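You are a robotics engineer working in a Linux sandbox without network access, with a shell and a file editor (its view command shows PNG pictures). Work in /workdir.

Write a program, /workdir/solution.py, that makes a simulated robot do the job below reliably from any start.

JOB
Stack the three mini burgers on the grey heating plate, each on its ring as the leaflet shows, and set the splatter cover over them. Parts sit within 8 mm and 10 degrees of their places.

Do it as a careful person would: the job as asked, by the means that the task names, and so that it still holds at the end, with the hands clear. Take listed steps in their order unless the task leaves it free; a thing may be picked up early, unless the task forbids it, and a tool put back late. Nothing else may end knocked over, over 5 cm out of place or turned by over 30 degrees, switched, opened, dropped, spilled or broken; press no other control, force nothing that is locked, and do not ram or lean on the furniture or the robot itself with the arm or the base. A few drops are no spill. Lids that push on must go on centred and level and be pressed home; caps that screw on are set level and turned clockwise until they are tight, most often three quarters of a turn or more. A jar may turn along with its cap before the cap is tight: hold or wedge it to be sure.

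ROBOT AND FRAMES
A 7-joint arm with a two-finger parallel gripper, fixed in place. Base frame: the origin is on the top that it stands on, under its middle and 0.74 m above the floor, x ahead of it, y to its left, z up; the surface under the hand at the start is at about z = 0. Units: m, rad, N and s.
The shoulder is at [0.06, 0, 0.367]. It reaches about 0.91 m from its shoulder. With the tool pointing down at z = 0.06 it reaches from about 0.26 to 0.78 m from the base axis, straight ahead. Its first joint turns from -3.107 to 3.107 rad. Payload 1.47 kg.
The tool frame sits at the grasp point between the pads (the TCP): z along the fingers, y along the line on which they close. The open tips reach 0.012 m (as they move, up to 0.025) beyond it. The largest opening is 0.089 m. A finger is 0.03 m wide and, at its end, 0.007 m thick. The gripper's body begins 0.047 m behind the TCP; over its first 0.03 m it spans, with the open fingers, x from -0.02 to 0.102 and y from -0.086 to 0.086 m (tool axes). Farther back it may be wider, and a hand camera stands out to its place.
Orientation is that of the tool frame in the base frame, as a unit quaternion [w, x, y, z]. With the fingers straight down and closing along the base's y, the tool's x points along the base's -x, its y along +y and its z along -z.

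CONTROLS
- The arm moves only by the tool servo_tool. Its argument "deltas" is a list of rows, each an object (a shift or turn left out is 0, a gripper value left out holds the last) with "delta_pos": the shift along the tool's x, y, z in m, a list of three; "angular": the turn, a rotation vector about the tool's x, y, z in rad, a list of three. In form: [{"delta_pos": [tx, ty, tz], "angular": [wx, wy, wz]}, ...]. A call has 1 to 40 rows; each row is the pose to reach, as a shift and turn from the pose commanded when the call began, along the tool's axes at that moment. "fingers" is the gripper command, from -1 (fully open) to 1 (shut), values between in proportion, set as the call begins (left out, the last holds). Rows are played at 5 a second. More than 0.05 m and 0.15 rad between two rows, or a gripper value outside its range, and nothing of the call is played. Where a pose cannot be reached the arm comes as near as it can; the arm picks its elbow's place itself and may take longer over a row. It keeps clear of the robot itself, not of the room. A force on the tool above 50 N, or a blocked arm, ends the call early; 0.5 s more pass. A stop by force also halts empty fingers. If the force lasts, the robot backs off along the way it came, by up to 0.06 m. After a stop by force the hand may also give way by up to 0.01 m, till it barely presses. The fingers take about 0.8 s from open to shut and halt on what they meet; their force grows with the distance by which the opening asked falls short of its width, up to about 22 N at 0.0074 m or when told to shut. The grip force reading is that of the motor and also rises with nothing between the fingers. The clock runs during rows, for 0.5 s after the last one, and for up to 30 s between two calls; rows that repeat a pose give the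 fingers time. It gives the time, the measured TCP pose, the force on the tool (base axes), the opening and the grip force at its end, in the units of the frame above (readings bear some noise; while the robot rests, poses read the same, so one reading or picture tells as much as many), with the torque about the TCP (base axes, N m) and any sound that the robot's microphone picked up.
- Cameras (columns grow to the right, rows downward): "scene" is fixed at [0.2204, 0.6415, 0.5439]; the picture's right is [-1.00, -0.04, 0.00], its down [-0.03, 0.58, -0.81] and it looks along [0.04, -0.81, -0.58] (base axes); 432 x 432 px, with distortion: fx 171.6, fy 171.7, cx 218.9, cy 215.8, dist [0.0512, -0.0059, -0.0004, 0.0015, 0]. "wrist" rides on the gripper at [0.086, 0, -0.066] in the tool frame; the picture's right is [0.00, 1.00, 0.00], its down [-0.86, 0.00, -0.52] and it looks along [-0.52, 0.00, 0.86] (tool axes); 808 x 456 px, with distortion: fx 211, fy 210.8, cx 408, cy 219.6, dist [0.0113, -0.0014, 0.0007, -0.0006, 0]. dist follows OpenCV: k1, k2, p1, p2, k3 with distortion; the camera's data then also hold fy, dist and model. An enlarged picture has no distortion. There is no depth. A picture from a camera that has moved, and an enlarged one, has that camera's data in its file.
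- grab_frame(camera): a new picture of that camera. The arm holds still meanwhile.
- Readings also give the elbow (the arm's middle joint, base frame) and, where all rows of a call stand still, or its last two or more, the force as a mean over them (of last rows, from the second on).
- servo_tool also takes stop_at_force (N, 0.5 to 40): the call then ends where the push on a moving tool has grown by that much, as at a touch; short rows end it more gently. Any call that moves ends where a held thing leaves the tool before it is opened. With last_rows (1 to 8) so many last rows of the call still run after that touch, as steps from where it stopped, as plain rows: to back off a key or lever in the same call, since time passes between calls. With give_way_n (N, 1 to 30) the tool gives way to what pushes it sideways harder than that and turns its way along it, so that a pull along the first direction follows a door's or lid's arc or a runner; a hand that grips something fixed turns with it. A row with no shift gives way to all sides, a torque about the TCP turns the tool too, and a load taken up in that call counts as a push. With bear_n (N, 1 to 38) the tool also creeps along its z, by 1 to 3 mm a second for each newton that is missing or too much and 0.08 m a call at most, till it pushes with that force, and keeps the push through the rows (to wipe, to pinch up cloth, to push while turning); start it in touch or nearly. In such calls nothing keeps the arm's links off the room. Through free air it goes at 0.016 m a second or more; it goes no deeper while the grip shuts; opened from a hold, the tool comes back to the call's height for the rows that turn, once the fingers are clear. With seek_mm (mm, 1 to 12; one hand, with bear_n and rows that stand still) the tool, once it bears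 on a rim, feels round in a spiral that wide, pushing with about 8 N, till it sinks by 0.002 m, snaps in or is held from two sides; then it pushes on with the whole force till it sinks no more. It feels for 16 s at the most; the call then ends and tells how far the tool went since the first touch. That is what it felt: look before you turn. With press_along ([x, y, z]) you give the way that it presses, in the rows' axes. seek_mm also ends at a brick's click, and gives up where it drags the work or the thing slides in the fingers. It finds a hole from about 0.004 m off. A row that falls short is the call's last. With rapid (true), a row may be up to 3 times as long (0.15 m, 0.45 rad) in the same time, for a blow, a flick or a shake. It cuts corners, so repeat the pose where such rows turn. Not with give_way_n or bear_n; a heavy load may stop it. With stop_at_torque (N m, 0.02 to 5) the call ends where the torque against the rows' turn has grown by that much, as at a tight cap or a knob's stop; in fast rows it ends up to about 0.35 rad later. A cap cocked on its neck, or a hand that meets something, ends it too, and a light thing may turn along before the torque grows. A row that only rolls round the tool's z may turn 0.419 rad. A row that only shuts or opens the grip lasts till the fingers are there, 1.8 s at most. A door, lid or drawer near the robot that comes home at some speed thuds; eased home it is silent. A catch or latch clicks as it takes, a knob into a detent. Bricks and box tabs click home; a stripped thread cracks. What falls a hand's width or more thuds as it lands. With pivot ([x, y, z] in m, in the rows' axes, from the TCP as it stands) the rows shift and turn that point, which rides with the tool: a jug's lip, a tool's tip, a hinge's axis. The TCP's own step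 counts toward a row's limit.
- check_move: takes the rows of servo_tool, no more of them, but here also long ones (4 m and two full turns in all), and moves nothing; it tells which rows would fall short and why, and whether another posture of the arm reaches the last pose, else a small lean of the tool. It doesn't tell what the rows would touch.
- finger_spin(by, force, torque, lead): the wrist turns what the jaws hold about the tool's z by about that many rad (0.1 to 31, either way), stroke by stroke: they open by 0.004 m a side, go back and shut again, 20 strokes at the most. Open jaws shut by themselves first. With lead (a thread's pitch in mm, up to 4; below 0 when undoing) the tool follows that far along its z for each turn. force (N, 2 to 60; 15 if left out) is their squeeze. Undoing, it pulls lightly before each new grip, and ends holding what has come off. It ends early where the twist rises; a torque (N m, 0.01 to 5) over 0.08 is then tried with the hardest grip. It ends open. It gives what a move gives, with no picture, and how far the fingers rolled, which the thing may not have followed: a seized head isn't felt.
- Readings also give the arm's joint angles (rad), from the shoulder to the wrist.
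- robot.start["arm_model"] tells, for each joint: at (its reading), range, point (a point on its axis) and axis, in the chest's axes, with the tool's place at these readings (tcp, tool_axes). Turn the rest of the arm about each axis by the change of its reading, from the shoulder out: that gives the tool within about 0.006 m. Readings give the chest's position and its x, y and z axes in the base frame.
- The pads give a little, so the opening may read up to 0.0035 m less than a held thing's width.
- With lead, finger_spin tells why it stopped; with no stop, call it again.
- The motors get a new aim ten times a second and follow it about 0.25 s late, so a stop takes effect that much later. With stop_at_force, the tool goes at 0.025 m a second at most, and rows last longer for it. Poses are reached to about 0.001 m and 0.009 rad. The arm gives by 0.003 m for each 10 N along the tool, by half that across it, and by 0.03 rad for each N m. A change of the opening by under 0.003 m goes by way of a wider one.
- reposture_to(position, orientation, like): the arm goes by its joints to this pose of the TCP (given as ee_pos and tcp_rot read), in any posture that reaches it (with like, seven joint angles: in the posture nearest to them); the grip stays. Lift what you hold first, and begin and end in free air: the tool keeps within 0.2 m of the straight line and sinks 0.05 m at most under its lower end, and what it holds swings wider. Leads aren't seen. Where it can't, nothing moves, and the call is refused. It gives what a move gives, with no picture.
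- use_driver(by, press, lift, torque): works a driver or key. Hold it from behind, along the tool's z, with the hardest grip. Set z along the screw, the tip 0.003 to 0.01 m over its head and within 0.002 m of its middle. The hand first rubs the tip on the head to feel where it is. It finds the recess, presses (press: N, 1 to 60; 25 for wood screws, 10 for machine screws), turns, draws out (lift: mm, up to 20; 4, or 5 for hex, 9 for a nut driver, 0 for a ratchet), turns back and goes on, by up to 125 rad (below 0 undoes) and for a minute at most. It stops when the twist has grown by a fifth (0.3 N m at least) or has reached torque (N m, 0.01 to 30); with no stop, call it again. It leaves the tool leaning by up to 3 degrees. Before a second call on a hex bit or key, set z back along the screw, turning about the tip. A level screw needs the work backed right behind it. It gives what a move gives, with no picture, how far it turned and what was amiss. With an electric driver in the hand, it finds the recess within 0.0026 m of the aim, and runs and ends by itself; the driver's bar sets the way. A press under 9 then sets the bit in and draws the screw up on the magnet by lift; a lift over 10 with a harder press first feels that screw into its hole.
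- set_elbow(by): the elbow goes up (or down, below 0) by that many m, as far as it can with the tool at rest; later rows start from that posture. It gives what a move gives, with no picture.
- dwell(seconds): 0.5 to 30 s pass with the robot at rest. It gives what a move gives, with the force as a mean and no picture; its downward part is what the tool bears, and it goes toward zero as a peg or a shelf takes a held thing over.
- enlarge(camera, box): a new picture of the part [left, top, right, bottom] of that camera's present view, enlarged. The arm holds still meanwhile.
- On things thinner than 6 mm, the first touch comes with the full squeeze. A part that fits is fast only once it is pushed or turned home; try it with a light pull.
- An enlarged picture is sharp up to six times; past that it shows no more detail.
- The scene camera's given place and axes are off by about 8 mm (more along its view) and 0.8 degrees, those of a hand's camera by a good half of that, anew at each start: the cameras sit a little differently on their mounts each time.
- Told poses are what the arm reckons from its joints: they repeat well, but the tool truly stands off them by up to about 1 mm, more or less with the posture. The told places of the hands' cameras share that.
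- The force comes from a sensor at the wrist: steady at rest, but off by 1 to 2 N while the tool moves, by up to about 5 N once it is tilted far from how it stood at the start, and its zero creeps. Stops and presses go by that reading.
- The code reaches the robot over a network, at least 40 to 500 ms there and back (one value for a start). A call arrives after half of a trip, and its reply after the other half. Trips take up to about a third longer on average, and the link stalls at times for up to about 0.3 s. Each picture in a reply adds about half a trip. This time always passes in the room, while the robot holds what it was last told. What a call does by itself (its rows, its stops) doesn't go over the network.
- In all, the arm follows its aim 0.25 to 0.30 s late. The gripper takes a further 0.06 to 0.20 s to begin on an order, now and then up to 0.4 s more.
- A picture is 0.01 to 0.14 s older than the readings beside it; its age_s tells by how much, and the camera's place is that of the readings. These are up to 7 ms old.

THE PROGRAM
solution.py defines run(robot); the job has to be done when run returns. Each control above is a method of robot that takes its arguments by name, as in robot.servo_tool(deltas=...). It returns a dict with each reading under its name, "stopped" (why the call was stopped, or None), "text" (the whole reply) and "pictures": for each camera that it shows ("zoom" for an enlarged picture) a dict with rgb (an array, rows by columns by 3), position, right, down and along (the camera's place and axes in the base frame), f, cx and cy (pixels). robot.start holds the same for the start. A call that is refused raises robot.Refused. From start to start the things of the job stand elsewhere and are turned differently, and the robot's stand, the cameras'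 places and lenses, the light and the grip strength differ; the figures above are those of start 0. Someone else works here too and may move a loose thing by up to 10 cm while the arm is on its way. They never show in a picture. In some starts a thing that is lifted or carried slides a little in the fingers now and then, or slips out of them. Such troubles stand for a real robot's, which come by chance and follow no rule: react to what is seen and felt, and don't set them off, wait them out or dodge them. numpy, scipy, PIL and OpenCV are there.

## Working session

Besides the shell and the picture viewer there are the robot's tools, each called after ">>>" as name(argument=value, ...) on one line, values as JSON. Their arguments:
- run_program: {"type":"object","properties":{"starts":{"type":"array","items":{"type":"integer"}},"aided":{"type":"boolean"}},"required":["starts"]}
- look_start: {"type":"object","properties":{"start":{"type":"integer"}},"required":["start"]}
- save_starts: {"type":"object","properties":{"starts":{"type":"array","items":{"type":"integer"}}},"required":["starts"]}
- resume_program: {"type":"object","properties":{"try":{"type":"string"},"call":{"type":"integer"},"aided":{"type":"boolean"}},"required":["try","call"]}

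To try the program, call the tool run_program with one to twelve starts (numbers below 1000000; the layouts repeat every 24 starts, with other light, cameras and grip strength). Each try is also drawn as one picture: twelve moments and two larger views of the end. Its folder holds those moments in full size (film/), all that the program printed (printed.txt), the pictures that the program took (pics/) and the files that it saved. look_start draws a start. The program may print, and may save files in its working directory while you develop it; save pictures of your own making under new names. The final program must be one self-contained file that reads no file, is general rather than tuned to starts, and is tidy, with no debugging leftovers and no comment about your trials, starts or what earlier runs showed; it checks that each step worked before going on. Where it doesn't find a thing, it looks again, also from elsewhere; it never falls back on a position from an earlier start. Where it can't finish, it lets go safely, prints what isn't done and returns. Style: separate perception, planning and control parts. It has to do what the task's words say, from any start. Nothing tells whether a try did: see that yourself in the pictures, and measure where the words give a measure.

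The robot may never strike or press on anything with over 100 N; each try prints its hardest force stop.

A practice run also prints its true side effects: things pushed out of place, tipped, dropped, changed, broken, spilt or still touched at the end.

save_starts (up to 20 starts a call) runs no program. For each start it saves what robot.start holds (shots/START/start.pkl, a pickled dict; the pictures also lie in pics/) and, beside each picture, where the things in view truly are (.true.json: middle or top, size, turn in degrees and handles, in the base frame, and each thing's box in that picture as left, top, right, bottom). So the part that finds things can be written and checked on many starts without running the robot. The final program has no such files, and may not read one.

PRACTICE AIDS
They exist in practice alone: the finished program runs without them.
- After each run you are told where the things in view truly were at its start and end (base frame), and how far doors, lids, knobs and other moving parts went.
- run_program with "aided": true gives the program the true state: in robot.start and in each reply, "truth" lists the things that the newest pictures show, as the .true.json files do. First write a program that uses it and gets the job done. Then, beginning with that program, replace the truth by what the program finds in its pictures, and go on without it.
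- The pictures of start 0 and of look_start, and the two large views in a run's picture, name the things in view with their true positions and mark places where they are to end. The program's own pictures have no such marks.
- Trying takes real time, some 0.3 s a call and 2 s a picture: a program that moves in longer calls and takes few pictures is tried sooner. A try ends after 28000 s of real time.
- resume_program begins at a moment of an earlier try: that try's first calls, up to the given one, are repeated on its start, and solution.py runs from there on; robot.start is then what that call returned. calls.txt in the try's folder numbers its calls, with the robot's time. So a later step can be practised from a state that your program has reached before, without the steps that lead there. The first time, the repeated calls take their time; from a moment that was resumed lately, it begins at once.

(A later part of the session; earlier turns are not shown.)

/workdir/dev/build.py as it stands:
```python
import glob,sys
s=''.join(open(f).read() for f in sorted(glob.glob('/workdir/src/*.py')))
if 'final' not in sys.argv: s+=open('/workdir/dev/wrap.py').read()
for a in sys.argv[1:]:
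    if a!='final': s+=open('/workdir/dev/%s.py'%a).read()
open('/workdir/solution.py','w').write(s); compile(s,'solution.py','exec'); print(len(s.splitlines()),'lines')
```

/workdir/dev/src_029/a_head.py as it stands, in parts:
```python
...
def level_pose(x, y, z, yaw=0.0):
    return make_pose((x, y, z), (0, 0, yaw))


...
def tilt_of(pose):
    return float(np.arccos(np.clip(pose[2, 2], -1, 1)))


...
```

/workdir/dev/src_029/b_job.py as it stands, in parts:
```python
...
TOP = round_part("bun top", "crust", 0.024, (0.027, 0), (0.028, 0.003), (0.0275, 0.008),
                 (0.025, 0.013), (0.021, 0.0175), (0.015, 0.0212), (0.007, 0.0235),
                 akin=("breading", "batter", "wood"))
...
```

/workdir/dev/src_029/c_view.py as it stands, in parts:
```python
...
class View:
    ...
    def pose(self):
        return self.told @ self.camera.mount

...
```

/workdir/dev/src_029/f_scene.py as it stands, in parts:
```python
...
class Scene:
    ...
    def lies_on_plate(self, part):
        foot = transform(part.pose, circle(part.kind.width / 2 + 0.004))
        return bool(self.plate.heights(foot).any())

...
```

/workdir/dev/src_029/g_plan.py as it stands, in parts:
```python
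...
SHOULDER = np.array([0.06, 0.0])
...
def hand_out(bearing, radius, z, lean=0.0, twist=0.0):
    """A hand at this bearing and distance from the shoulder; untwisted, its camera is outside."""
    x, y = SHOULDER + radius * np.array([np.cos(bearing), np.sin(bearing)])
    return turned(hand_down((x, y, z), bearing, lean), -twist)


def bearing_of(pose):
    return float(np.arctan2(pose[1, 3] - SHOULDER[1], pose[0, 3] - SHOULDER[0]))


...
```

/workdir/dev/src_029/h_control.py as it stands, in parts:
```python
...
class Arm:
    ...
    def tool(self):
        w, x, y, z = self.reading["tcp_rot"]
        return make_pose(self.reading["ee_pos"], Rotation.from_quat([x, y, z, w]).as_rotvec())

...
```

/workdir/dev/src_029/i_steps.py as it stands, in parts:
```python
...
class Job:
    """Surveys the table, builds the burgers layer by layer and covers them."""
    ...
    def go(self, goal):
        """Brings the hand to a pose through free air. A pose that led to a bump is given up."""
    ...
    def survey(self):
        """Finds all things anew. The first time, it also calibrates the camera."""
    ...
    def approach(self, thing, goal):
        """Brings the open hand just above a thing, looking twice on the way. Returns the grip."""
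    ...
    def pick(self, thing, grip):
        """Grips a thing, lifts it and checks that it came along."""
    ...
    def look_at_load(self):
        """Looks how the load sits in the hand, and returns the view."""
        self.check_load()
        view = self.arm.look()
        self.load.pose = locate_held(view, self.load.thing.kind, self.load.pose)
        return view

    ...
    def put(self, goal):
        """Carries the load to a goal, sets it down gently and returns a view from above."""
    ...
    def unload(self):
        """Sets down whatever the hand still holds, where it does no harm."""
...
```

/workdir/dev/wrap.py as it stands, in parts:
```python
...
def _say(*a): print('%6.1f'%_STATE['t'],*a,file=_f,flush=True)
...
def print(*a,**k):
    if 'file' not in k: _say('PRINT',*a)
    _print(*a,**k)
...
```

```bash
cd /workdir; awk '/MOVE bun top/{c++} c>=3' runs/029_start327/dev.txt | cut -c1-200 | head -70
```

```text
 461.9 MOVE bun top [0.282 0.141 0.05 ] -> [0.2818 0.1408 0.05  ]
 464.5 #301 find bun top 1 True at [0.2819 0.1412 0.0617] tilt 0 ERR [-0.1 -0.8 -0.3] true tilt 0 sup 0.80 sight 1.00
 467.7 #304 find bun top 1 True at [0.282  0.1413 0.0618] tilt 0 ERR [ 0.  -0.7 -0.2] true tilt 0 sup 0.73 sight 1.00
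 467.7 #304 find bun top 2 True at [0.2821 0.1412 0.062 ] tilt 0 ERR [ 0.1 -0.8  0. ] true tilt 0 sup 0.79 sight 1.00
 467.7 grip twist 0.13 lean -0.00 in hand [ 0.   0.  24.1]
 467.7 adopted bun top
 469.3 MOVE bun top [0.47  0.588 0.   ] -> [0.2734 0.0552 0.053 ]
 477.0 #307 find bun top 1 True at [0.4689 0.5882 0.0121] tilt 0 ERR [-0.1  0.2  0.1] true tilt 0 sup 1.00 sight 1.00
 482.1 #310 find bun top 1 True at [0.4689 0.588  0.0121] tilt 0 ERR [-0.1  0.   0.1] true tilt 0 sup 1.00 sight 1.00
 482.1 #310 find bun top 2 True at [0.469  0.5881 0.0123] tilt 0 ERR [-0.   0.1  0.3] true tilt 0 sup 1.00 sight 1.00
 482.1 grip twist 0.09 lean 0.30 in hand [-6.5  0.  26.8]
 491.5 squeeze 0.0520 0.0524 1.1
 504.7 #322 STOP reposture_to the held thing left the tool; the commanded pose is now the measured one None [0.0, 1.0, 0.5]
 511.9 let go twist -1.10 [ 0.79  0.06  0.03  2.77  2.22 -0.39 -0.62] [-0.5, 0.6, 0.1]
 511.9 PRINT Trouble: the bun top is not in the hand.
 511.9 #328 next_move raised sups []
 511.9 PRINT Trouble: no part for the next step can be found or gripped.
 572.5 SURVEY 2 plate at [0.2818 0.1406 0.0065] tilt 0 ERR [-0.2 -0.4 -0.5] true tilt 0 yawerr 0.5 mount [-0.0026 -0.0001  0.0017] [-0.0046 -0.0101  0.0077]
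 572.5 MOVE cheddar square [0.267 0.052 0.049] -> [0.2735 0.055  0.049 ]
 585.0 #350 find cheddar square 1 True at [0.2673 0.0515 0.051 ] tilt 0 ERR [ 0.3 -0.5 -0. ] true tilt 0 yawerr -0.1 sup 0.97 sight 1.00
 589.6 #353 find cheddar square 1 True at [0.2679 0.052  0.051 ] tilt 0 ERR [ 0.9 -0.   0. ] true tilt 0 yawerr -0.2 sup 0.92 sight 1.00
 589.6 #353 find cheddar square 2 True at [0.2676 0.0519 0.0508] tilt 0 ERR [ 0.6 -0.1 -0.2] true tilt 0 yawerr 0.0 sup 0.91 sight 1.00
 589.6 grip twist -0.38 lean -0.15 in hand [ 0.5  0.  25.6]
 597.8 squeeze 0.0463 0.0484 5.4
 600.0 #360 held [-0.7  0.  25.6] w 0.0484 g 4.7 at [0.2728 0.0549 0.1012] tilt 2 ERR [-0.2 -0.1  0.2] true tilt 0 yawerr 3.1 sup 0.97 sight 0.48
 600.0 place False onion ring [-0. -0.] turn 0.000 sup 1.00 sight 0.84
 606.1 let go twist -0.38 [0.19 0.03 0.05 2.96 0.28 0.32 0.1 ] [-0.2, 0.6, 0.1]
 607.4 #365 find cheddar square 1 True at [0.2736 0.0554 0.0509] tilt 0 ERR [-0.4 -0.6 -0.1] true tilt 0 yawerr -0.5 sup 1.00 sight 1.00
 607.4 adopted cheddar square
 607.4 MOVE bun top [0.368 0.105 0.017] -> [0.2735 0.055  0.053 ]
 618.0 #367 find bun top 1 True at [0.3686 0.1018 0.0175] tilt 15 ERR [-1.4 -4.2 -0.5] true tilt 143 sup 0.59 sight 1.00
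 618.0 #367 approach raised sups []
 618.0 PRINT Trouble: there is no way to grip the bun top.
 667.1 SURVEY 1 plate at [0.2819 0.1406 0.0065] tilt 0 ERR [-0.1 -0.4 -0.5] true tilt 0 yawerr 0.5 mount [-0.0026 -0.0001  0.0017] [-0.0046 -0.0101  0.0077]
 667.1 MOVE bun top [0.368 0.105 0.017] -> [0.2736 0.055  0.053 ]
 682.2 #389 find bun top 1 True at [0.3693 0.1015 0.0174] tilt 15 ERR [-0.7 -4.5 -0.6] true tilt 143 sup 0.62 sight 1.00
 682.2 #389 approach raised sups []
 682.2 PRINT Trouble: there is no way to grip the bun top.
 728.0 SURVEY 1 plate at [0.2817 0.1406 0.0065] tilt 0 ERR [-0.3 -0.4 -0.5] true tilt 0 yawerr 0.5 mount [-0.0026 -0.0001  0.0017] [-0.0046 -0.0101  0.0077]
 728.0 MOVE bun top [0.368 0.105 0.018] -> [0.2734 0.055  0.053 ]
 742.9 #412 find bun top 1 False at [0.3615 0.1072 0.0274] tilt 35 ERR [-8.5  1.2  9.4] true tilt 143 sups [0.92, 0.44, 0.19]
 742.9 #412 approach raised sups []
 742.9 PRINT Trouble: the bun top is not where it was.
 773.4 SURVEY 1 plate at [0.2818 0.1406 0.0065] tilt 0 ERR [-0.2 -0.4 -0.5] true tilt 0 yawerr 0.5 mount [-0.0026 -0.0001  0.0017] [-0.0046 -0.0101  0.0077]
 773.4 MOVE bun top [0.368 0.105 0.018] -> [0.2736 0.055  0.053 ]
 787.9 #434 find bun top 1 True at [0.3693 0.1025 0.0173] tilt 14 ERR [-0.7 -3.5 -0.7] true tilt 143 sup 0.56 sight 1.00
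 787.9 #434 approach raised sups []
 787.9 PRINT Trouble: there is no way to grip the bun top.
 835.2 SURVEY 1 plate at [0.2818 0.1405 0.0065] tilt 0 ERR [-0.2 -0.5 -0.5] true tilt 0 yawerr 0.5 mount [-0.0026 -0.0001  0.0017] [-0.0046 -0.0101  0.0077]
 835.2 MOVE bun top [0.368 0.105 0.017] -> [0.2735 0.0549 0.053 ]
 848.8 #456 find bun top 1 True at [0.369  0.1086 0.0176] tilt 14 ERR [-1.   2.6 -0.4] true tilt 143 sup 0.47 sight 1.00
 848.8 #456 approach raised sups []
 848.8 PRINT Trouble: there is no way to grip the bun top.
 897.0 SURVEY 1 plate at [0.2818 0.1404 0.0065] tilt 0 ERR [-0.2 -0.6 -0.5] true tilt 0 yawerr 0.5 mount [-0.0026 -0.0001  0.0017] [-0.0046 -0.0101  0.0077]
 897.0 MOVE bun top [0.368 0.105 0.018] -> [0.2735 0.0548 0.053 ]
 912.3 #478 find bun top 1 True at [0.3692 0.1019 0.0176] tilt 14 ERR [-0.8 -4.1 -0.4] true tilt 143 sup 0.59 sight 1.00
 912.3 #478 approach raised sups []
 912.3 PRINT Trouble: there is no way to grip the bun top.
 961.0 SURVEY 1 plate at [0.2818 0.1408 0.0065] tilt 0 ERR [-0.2 -0.2 -0.5] true tilt 0 yawerr 0.5 mount [-0.0026 -0.0001  0.0017] [-0.0046 -0.0101  0.0077]
 961.0 MOVE bun top [0.368 0.105 0.018] -> [0.2735 0.0552 0.053 ]
 961.0 REFUSED reposture_to it found no way there; nothing moved
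 982.9 #507 find bun top 1 True at [0.3692 0.1021 0.0176] tilt 14 ERR [-0.8 -3.9 -0.4] true tilt 143 sup 0.64 sight 1.00
 982.9 #507 approach raised sups []
 982.9 PRINT Trouble: there is no way to grip the bun top.
1006.6 PRINT Not done: burger 3 lacks bun top.
1006.6 PRINT Not done: the cover is not in its place.
1006.6 cpu 392.072368481
```

View /workdir/runs/029_start327/film.png

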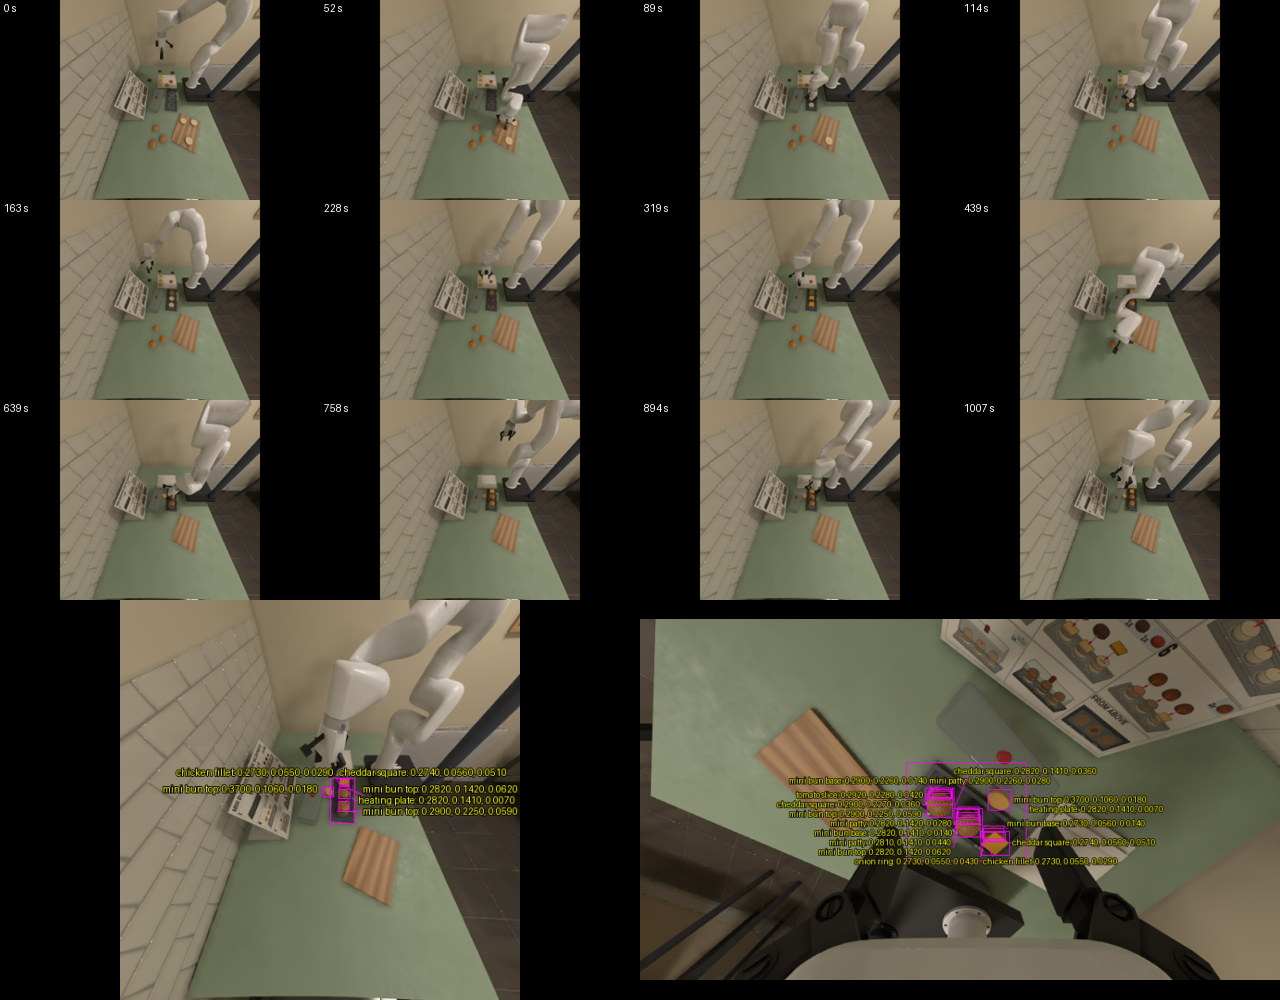

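```bash
cd /workdir && cat dev/slips.py; for d in runs/02[24589]_*; do awk -v d=$(basename $d) '/MOVE/{k=$3" "$4} /grip twist/{l=$6} /squeeze/{g=$NF; t=$1} /STOP/{s=$4} /not in the hand/{print d, $0, "lean",l,"g",g,"dt",$1-t,s}' $d/dev.txt; done | sed 's/PRINT Trouble: the //; s/is not in the hand.//'; ls -d runs/02[24589]_* | wc -l
```

```text
exec(open('/workdir/dev/load.py').read())
for d in sorted(sum((glob.glob('/workdir/runs/%s_start*'%a) for a in sys.argv[1:]),[])):
    txt=open(d+'/dev.txt').read().splitlines()
    ev=[(i,l) for i,l in enumerate(txt) if 'not in the hand' in l]
    if not ev: continue
    L=pickle.load(open(d+'/replay.pkl','rb'))
    for i,l in ev:
        t=float(l.split()[0]); name=l.split('the ')[1].split(' is')[0]
        j=max(k for k,(n,a,r) in enumerate(L) if isinstance(r,dict) and r.get('time_s',1e9)<=t+.01 and 'fingers' in a)
        s=max(k for k in range(j) if 'fingers' in L[k][1])
        seq=' '.join('%s%s z%.0f g%.1f%s'%(L[k][0][:2],'',L[k][2]['ee_pos'][2]*1e3,L[k][2]['grip_force'],'!' if L[k][2]['stopped'] else '') for k in range(s,j-4) if isinstance(L[k][2],dict) and 'ee_pos' in L[k][2])
        nxt=next((x for x in txt[i:] if 'find '+name in x and 'True' in x),'')
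        print(os.path.basename(d),name,'|',seq,'| hand',np.round(L[j][2]['ee_pos'],2),'| next',nxt.split('True')[-1][:42])
022_start110  466.5 tomato slice  lean -0.30 g 0.9 dt 8.7 servo_tool
022_start59  566.5 bun top  lean -0.30 g 0.8 dt 12.4 reposture_to
022_start59  726.3 bun top  lean -0.00 g 1.1 dt 14.2 reposture_to
024_start121   93.7 bun base  lean 0.00 g 0.8 dt 8.5 servo_tool
024_start127  445.6 bun top  lean 0.00 g 1.0 dt 9.4 servo_tool
024_start127  493.1 bun top  lean -0.00 g 1.3 dt 9.6 servo_tool
024_start134  160.6 bun base  lean -0.00 g 2.5 dt 9 servo_tool
024_start134  463.3 tomato slice  lean 0.00 g 0.0 dt 7.2 servo_tool
024_start136  534.9 cheddar square  lean 0.15 g 5.0 dt 14.6 
024_start142   66.7 bun top  lean 0.00 g 1.1 dt 9.3 servo_tool
024_start142  291.4 onion ring  lean -0.15 g 6.9 dt 9 servo_tool
025_start149  500.9 patty  lean 0.15 g 6.6 dt 10.8 servo_tool
025_start150  444.1 tomato slice  lean -0.30 g 0.7 dt 8.8 servo_tool
025_start152  165.2 bun base  lean -0.00 g 1.4 dt 8.7 
028_start212  507.3 PRINT Setting down failed: the cheddar square  lean 0.00 g 7.3 dt 22.5 reposture_to
028_start214  265.2 patty  lean -0.00 g 6.2 dt 14.4 reposture_to
028_start214  464.7 patty  lean -0.00 g 5.9 dt 11.5 reposture_to
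028_start214  647.8 bun top  lean -0.15 g 1.0 dt 13.3 reposture_to
028_start215  528.3 bun top  lean 0.00 g 1.1 dt 11.9 reposture_to
028_start216  500.4 bun top  lean -0.15 g 1.2 dt 15.9 reposture_to
028_start218  509.3 bun top  lean -0.15 g 1.1 dt 14.1 
028_start219   68.1 bun top  lean -0.15 g 0.9 dt 12.3 reposture_to
029_start327  461.9 bun top  lean -0.00 g 1.6 dt 14.6 servo_tool
029_start327  511.9 bun top  lean 0.30 g 1.1 dt 20.4 reposture_to
60
```

```bash
cd /workdir && grep -n "true tilt [1-9][0-9][0-9]\|true tilt [4-9][0-9]\b" runs/0[12]*/dev.txt | awk -F: '{print $1}' | uniq -c; grep -B8 -A6 "PRINT Trouble" runs/029_start328/dev.txt runs/029_start330/dev.txt | cut -c17-210
```

```text
      1 runs/019_start60/dev.txt
      3 runs/022_start112/dev.txt
      7 runs/029_start327/dev.txt
8/dev.txt- 466.8 #242 find cheddar square 1 True at [ 0.4136 -0.3578  0.0198] tilt 0 ERR [-0.4  0.2 -0.2] true tilt 0 yawerr 0.1 sup 1.00 sight 1.00
8/dev.txt- 471.2 #245 find cheddar square 1 True at [ 0.4141 -0.3579  0.0197] tilt 0 ERR [ 0.1  0.1 -0.3] true tilt 0 yawerr 0.2 sup 1.00 sight 1.00
8/dev.txt- 471.2 #245 find cheddar square 2 True at [ 0.4139 -0.3578  0.0196] tilt 0 ERR [-0.1  0.2 -0.4] true tilt 0 yawerr 0.2 sup 1.00 sight 1.00
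8/dev.txt- 471.2 grip twist -0.78 lean 0.15 in hand [ 0.   0.  22.3]
8/dev.txt- 481.0 squeeze 0.0463 0.0484 5.8
8/dev.txt- 490.1 #255 held [-0.2  0.  24.5] w 0.048 g 5.5 at [ 0.2367 -0.0253  0.1022] tilt 0 ERR [-0.3  0.7 -0.8] true tilt 0 yawerr -0.5 sup 0.94 sight 0.56
8/dev.txt- 490.1 place False onion ring [0.1 0.1] turn 0.000 sup 1.00 sight 0.48
8/dev.txt- 495.1 short 0.0165
8/dev.txt: 499.5 PRINT Trouble: the cheddar square met something on its way down.
8/dev.txt- 508.6 #266 held [-0.8 -0.1 25.1] w 0.048 g 5.8 at [ 0.4139 -0.3576  0.0691] tilt 1 ERR [-0.1  1.4 -1.9] true tilt 0 yawerr 0.3 sup 0.89 sight 0.55
8/dev.txt- 514.8 let go twist -0.79 [-0.76  0.62 -0.02  2.17 -0.3   0.27  1.08] [-0.3, 0.0, -0.1]
8/dev.txt- 549.7 SURVEY 6 plate at [0.2419 0.0607 0.0065] tilt 0 ERR [-0.1 -0.3 -0.5] true tilt 0 yawerr -0.8 mount [-0.0016  0.     -0.0024] [ 0.0005  0.0046 -0.    ]
8/dev.txt- 549.7 MOVE cheddar square [ 0.413 -0.36   0.018] -> [ 0.2362 -0.0251  0.049 ]
8/dev.txt- 562.7 #294 find cheddar square 1 True at [ 0.4138 -0.3589  0.0198] tilt 0 ERR [-0.2  1.1 -0.2] true tilt 0 yawerr -0.3 sup 0.92 sight 1.00
8/dev.txt- 568.0 #297 find cheddar square 1 True at [ 0.4137 -0.3591  0.0197] tilt 0 ERR [-0.3  0.9 -0.3] true tilt 0 yawerr -0.4 sup 1.00 sight 1.00

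0/dev.txt- 149.8 #89 find bun base 1 True at [0.4108 0.6398 0.0078] tilt 0 ERR [ 0.8 -1.2 -0.2] true tilt 0 sup 1.00 sight 1.00
0/dev.txt- 153.6 #92 find bun base 1 True at [0.4106 0.6402 0.0076] tilt 0 ERR [ 0.6 -0.8 -0.4] true tilt 0 sup 1.00 sight 1.00
0/dev.txt- 153.6 #92 find bun base 2 True at [0.4106 0.64   0.0074] tilt 0 ERR [ 0.6 -1.  -0.6] true tilt 0 sup 1.00 sight 1.00
0/dev.txt- 153.6 grip twist -0.29 lean 0.15 in hand [-0.7  0.  26.4]
0/dev.txt- 161.4 squeeze 0.0514 0.0516 1.1
0/dev.txt- 171.2 REFUSED reposture_to it found no way there; nothing moved
0/dev.txt- 175.0 REFUSED reposture_to it found no way there; nothing moved
0/dev.txt- 175.9 REFUSED reposture_to it found no way there; nothing moved
0/dev.txt: 182.2 PRINT Trouble: the hand does not get where it should.
0/dev.txt- 182.2 REFUSED reposture_to it found no way there; nothing moved
0/dev.txt- 185.3 REFUSED reposture_to it found no way there; nothing moved
0/dev.txt- 187.7 REFUSED reposture_to it found no way there; nothing moved
0/dev.txt- 189.7 REFUSED reposture_to it found no way there; nothing moved
0/dev.txt- 192.1 REFUSED reposture_to it found no way there; nothing moved
0/dev.txt- 196.2 REFUSED reposture_to it found no way there; nothing moved
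```

```bash
cd /workdir && cat > dev/creep.py <<'EOF'
import glob,re,sys,collections,numpy as np,os
np.set_printoptions(precision=1,suppress=True,linewidth=170)
R=collections.defaultdict(list); n=collections.Counter(); lost=collections.Counter()
for d in sorted(sum((glob.glob('/workdir/runs/%s_start*'%a) for a in sys.argv[1:]),[])):
    k=None
    for l in open(d+'/dev.txt'):
        m=re.search(r'find (.*?) [12] True',l)
        if m: k=m[1]
        m=re.search(r'lean (\S+) in hand \[(.*?)\]',l)
        if m: lean=float(m[1]); p=np.array(m[2].split(),float); first=True
        m=re.search(r'squeeze (\S+) (\S+) (\S+)',l)
        if m: g=float(m[3]); t0=float(l.split()[0]); n[k]+=1
        if 'not in the hand' in l: lost[k]+=1
        m=re.search(r'held \[(.*?)\] w (\S+) g (\S+) .*ERR \[(.*?)\] true tilt (\S+)',l)
        if m and first:
            first=False; h=np.array(m[1].split(),float); e=np.array(m[4].split(),float)
            R[k].append((h[2]-p[2]+e[2],float(m[5]),g,float(m[3]),float(l.split()[0])-t0,lean,int(d.split('start')[1])))
for k,v in R.items():
    v=np.array(v); q=[5,25,50,75,90,97,100]
    print('%-15s n %d lost %d'%(k,n[k],lost[k]),'dz',np.percentile(v[:,0],q),'tilt',np.percentile(v[:,1],q[2:]),'g',np.percentile(v[:,2],[5,50,95]),np.percentile(v[:,3],[5,50,95]))
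v=np.array(R['bun top']); print(v[v[:,0]>2.5])
EOF
python dev/creep.py 022 024 025 028 029; python dev/creep.py 018 019 | grep -v '^ *\['
```

```text
bun base        n 187 lost 3 dz [-1.4 -0.7 -0.3  0.1  0.6  1.   1.4] tilt [0. 0. 0. 3. 5.] g [0.6 1.2 1.8] [0.6 1.1 1.5]
chicken fillet  n 72 lost 0 dz [-0.7 -0.1  0.1  0.5  1.3  1.6  6.9] tilt [0.  0.  1.  3.9 5. ] g [4.1 5.4 6.8] [4.  5.2 6.6]
patty           n 197 lost 3 dz [-0.6 -0.2  0.2  0.7  1.1  1.5  2.9] tilt [ 0.   0.   1.   3.2 34. ] g [4.1 5.5 6.9] [4.  5.4 6.8]
onion ring      n 61 lost 1 dz [-1.  -0.4  0.1  0.4  0.6  1.   1.1] tilt [0. 0. 0. 1. 2.] g [3.3 6.6 8.7] [ 3.3  6.5 10.8]
cheddar square  n 185 lost 2 dz [-1.1 -0.6 -0.1  0.3  1.   3.4  6. ] tilt [0.5 1.  1.  2.  4. ] g [4.  5.1 6.5] [3.9 5.1 6.4]
tomato slice    n 66 lost 3 dz [-1.8 -0.5  0.   0.4  0.8  1.7  2.4] tilt [ 0.   0.5  4.8 12.  13. ] g [0.7 1.2 1.7] [0.6 1.1 1.8]
bun top         n 192 lost 12 dz [-0.8  0.1  0.4  0.9  1.7  2.8  4. ] tilt [ 0.   0.   2.   5.6 11. ] g [0.5 1.1 1.6] [0.6 1.  1.5]
[[  2.7   2.    1.1   0.9   3.2   0.  118. ]
 [  3.3   1.    0.8   0.8  10.6   0.1 136. ]
 [  3.2   5.    1.3   0.9   4.3  -0.  142. ]
 [  4.    3.    1.4   1.4   5.3   0.  149. ]
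 [  2.9   6.    1.1   1.1   6.1  -0.  213. ]
 [  3.2   2.    1.2   1.2   3.3  -0.  221. ]
 [  3.    6.    0.8   1.5   4.4  -0.1 333. ]]
bun base        n 49 lost 1 dz [-0.3  0.3  0.7  1.2  1.7  1.8  2.4] tilt [0.  0.  1.  1.6 3. ] g [4.  4.9 5.6] [3.7 4.4 5.2]
chicken fillet  n 20 lost 0 dz [-1.1 -0.7  0.1  0.4  0.7  1.6  1.8] tilt [0.  0.  1.  2.3 4. ] g [3.7 4.8 6.5] [3.5 4.6 6.5]
patty           n 52 lost 0 dz [-1.3 -0.3  0.2  0.6  1.   2.6  4.1] tilt [0.  0.2 2.  3.  4. ] g [4.2 5.2 6.8] [3.9 5.1 6.7]
cheddar square  n 49 lost 2 dz [-1.5 -0.9 -0.4 -0.1  0.5  1.6  4.1] tilt [1. 1. 1. 1. 4.] g [3.9 4.9 5.8] [4.1 4.9 6.1]
onion ring      n 16 lost 0 dz [-1.1 -0.6  0.1  0.4  0.7  0.8  0.8] tilt [0.  0.  1.  3.2 5. ] g [3.1 5.2 8.2] [3.  5.3 7.5]
tomato slice    n 21 lost 4 dz [-1.9 -1.  -0.1  0.   0.6  1.1  1.5] tilt [ 0.   1.   6.2 10.6 13. ] g [3.2 3.9 4.5] [3.2 3.6 4.2]
bun top         n 48 lost 2 dz [0.  0.6 0.8 1.3 1.8 2.3 2.6] tilt [0.  1.  1.5 3.3 4. ] g [3.9 5.  6. ] [3.8 4.9 5.8]
```

```bash
cd /workdir && python dev/slips.py 028 029 024 025 | cut -c1-260
```

```text
024_start121 bun base | se z25 g0.9 dw z24 g0.8 se z74 g0.1! dw z74 g0.1 | hand [0.47 0.01 0.07] | next  at [ 0.4656 -0.0125  0.0079] tilt 0 ERR [
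024_start127 bun top | se z25 g0.1 dw z25 g0.9 dw z25 g1.0 se z27 g1.8! se z72 g0.0 dw z72 g0.0 | hand [0.3  0.41 0.07] | next  at [0.2952 0.4162 0.0121] tilt 0 ERR [0.2
024_start127 bun top | se z25 g2.0 dw z25 g1.3 se z74 g0.0! dw z74 g0.0 | hand [0.19 0.46 0.07] | next  at [0.19   0.4628 0.0121] tilt 0 ERR [ 0.
024_start134 bun base | se z24 g1.0 dw z23 g2.5 se z74 g0.2! dw z74 g0.1 | hand [0.38 0.41 0.07] | next  at [0.3845 0.4116 0.0078] tilt 0 ERR [ 0.
024_start134 tomato slice | se z24 g0.1 dw z24 g0.0 dw z24 g0.1 | hand [ 0.13 -0.48  0.02] | next  at [ 0.1334 -0.4225  0.0044] tilt 0 ERR [
024_start136 cheddar square | se z40 g5.0 dw z40 g5.0 se z90 g5.3 re z118 g4.5 re z136 g0.1 dw z136 g0.0 | hand [ 0.46 -0.2   0.14] | next  at [ 0.4862 -0.2052  0.0064] tilt 11 ERR 
024_start142 bun top | se z36 g1.0 dw z36 g1.1 se z85 g1.1 se z80 g0.1! dw z81 g0.0 | hand [0.24 0.29 0.08] | next  at [0.2663 0.2596 0.022 ] tilt 6 ERR [ 1.
024_start142 onion ring | se z37 g6.5 dw z37 g6.9 se z86 g0.0! dw z86 g0.1 | hand [ 0.34 -0.09  0.09] | next  at [ 0.3367 -0.0908  0.0161] tilt 0 ERR [
025_start149 patty | se z36 g6.3 dw z36 g6.6 se z86 g0.0! dw z86 g0.1 | hand [ 0.31 -0.67  0.09] | next  at [ 0.3167 -0.6781  0.016 ] tilt 0 ERR [
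025_start150 tomato slice | se z38 g1.7 dw z38 g0.7 se z61 g0.0! dw z60 g0.0 | hand [ 0.23 -0.59  0.06] | next  at [ 0.2315 -0.5848  0.0143] tilt 0 ERR [
025_start152 bun base | se z24 g1.4 dw z24 g1.4 se z73 g0.0 dw z73 g0.0 | hand [0.55 0.22 0.07] | next  at [0.5509 0.2185 0.0078] tilt 0 ERR [ 0.
028_start212 cheddar square | se z41 g7.6 dw z41 g7.3 se z84 g6.3 se z89 g6.5 re z130 g6.0 re z130 g6.4 re z130 g6.2 re z107 g6.5 re z130 g6.4 re z130 g6.5 re z130 g0.1! dw z130 g0.1 | hand [ 0.42 -0.16  0.13] | next  at [ 0.4149 -0.1557  0.0198] tilt 0 ERR [
028_start214 patty | se z25 g5.7 dw z25 g6.2 se z73 g5.7 re z130 g5.3 re z131 g5.8 re z132 g0.1! dw z132 g0.1 | hand [ 0.37 -0.03  0.13] | next  at [ 0.1386 -0.3534  0.0061] tilt 0 ERR [
028_start214 patty | se z35 g5.6 dw z35 g5.9 se z83 g5.9 re z100 g0.0! dw z100 g0.1 | hand [ 0.35 -0.02  0.1 ] | next  at [ 0.2986 -0.1782  0.0161] tilt 0 ERR [
028_start214 bun top | se z36 g1.0 dw z36 g1.0 se z85 g0.7 re z122 g1.0 re z130 g0.1! dw z130 g0.1 | hand [0.3  0.08 0.13] | next  at [0.3073 0.0842 0.0649] tilt 0 ERR [ 0.
028_start215 bun top | se z25 g1.3 dw z25 g1.1 se z73 g1.4 re z130 g1.6 re z128 g0.1! dw z130 g0.1 | hand [0.29 0.27 0.13] | next  at [0.3042 0.3341 0.0191] tilt 13 ERR [0.
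028_start216 bun top | se z35 g1.3 dw z35 g1.2 se z84 g1.0 re z103 g0.4 dw z102 g0.8 re z124 g0.0! dw z124 g0.2 | hand [ 0.28 -0.12  0.12] | next  at [ 0.2729 -0.1267  0.0585] tilt 0 ERR [
028_start218 bun top | se z36 g1.3 dw z36 g0.2 dw z36 g1.4 dw z37 g1.1 se z85 g0.1 dw z85 g1.0 re z100 g0.8 re z116 g0.9 re z121 g0.0 dw z121 g0.0 | hand [0.36 0.14 0.12] | next  at [0.3956 0.1768 0.0122] tilt 0 ERR [-2.
028_start219 bun top | se z33 g1.0 dw z33 g0.9 se z82 g0.4 dw z82 g0.9 re z81 g0.6 re z78 g0.0! dw z77 g0.1 | hand [0.15 0.32 0.08] | next  at [0.1415 0.3161 0.0121] tilt 0 ERR [-0.
029_start327 bun top | se z24 g2.0 dw z24 g1.6 se z74 g1.3 re z124 g1.1 se z92 g0.0! dw z92 g0.0 | hand [0.28 0.14 0.09] | next  at [0.2819 0.1412 0.0617] tilt 0 ERR [-0.
029_start327 bun top | se z28 g1.0 dw z28 g1.1 se z75 g1.1 re z130 g0.7 re z130 g0.6 re z139 g1.5 re z145 g0.6 re z144 g0.5 re z136 g0.7 re z133 g0.1! dw z133 g0.0 | hand [0.3  0.07 0.13] | next  at [0.3686 0.1018 0.0175] tilt 15 ERR [-1
```

```bash
cd /workdir && cat > dev/exp_top.py <<'EOF'

# ---- experiment: creep of a bun top in the fingers against the depth of the grip ----
def _work(self):
    global TIP_GAP, LEAST_ROOM
    LEAST_ROOM=0.0001
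    self.survey(); arm,scene,pl=self.arm,self.scene,self.planner
    self.adopt=lambda t: False
    tops=[t for t in scene.loose if t.kind is TOP and tilt_of(t.pose)<0.02 and 0.3<np.linalg.norm(t.pose[:2,3]-SHOULDER)<0.66 and not scene.lies_on_plate(t)]
    if not tops: return
    gaps=(0.0025,0.0012,0.0002)
    for n in range(9):
        TIP_GAP=gaps[n%3]; thing=tops[(n//3)%len(tops)]
        try:
            grip=self.approach(thing,None); home=thing.pose
            self.pick(thing,grip); p0=self.load.pose.copy(); out=[]
            b=bearing_of(arm.tool); r=float(np.clip(np.linalg.norm(home[:2,3]-SHOULDER),0.33,0.42))
            try:
                for k in range(7):
                    if k: self.go(hand_out(b+(0.35 if k%2 else -0.35)*np.sign(b),r+(0.0 if k%2 else 0.05),0.15,0.0,0.5*(-1)**k))
                    if k in (0,3,6):
                        self.look_at_load(); out.append('%.1f/%.0f/%.1f'%((self.load.pose[2,3]-p0[2,3])*1e3,np.degrees(tilt_of(arm.tool@self.load.pose)),arm.reading['grip_force']))
            finally: _say('TRIAL gap %.4f z0 %.1f'%(TIP_GAP,p0[2,3]*1e3),'k',k,'held' if self.load else 'LOST',*out)
            self.put(level_pose(*home[:3,3]))
        except Trouble as e:
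            _say('TROUBLE',e); self.unload()
            try: self.survey()
            except Trouble: pass
            tops=[t for t in scene.loose if t.kind is TOP and tilt_of(t.pose)<0.02 and 0.3<np.linalg.norm(t.pose[:2,3]-SHOULDER)<0.66 and not scene.lies_on_plate(t)]
            if not tops: return
Job.work=_work
Job.report=lambda s: None
EOF
python dev/build.py exp_top
```

```text
2117 lines
```

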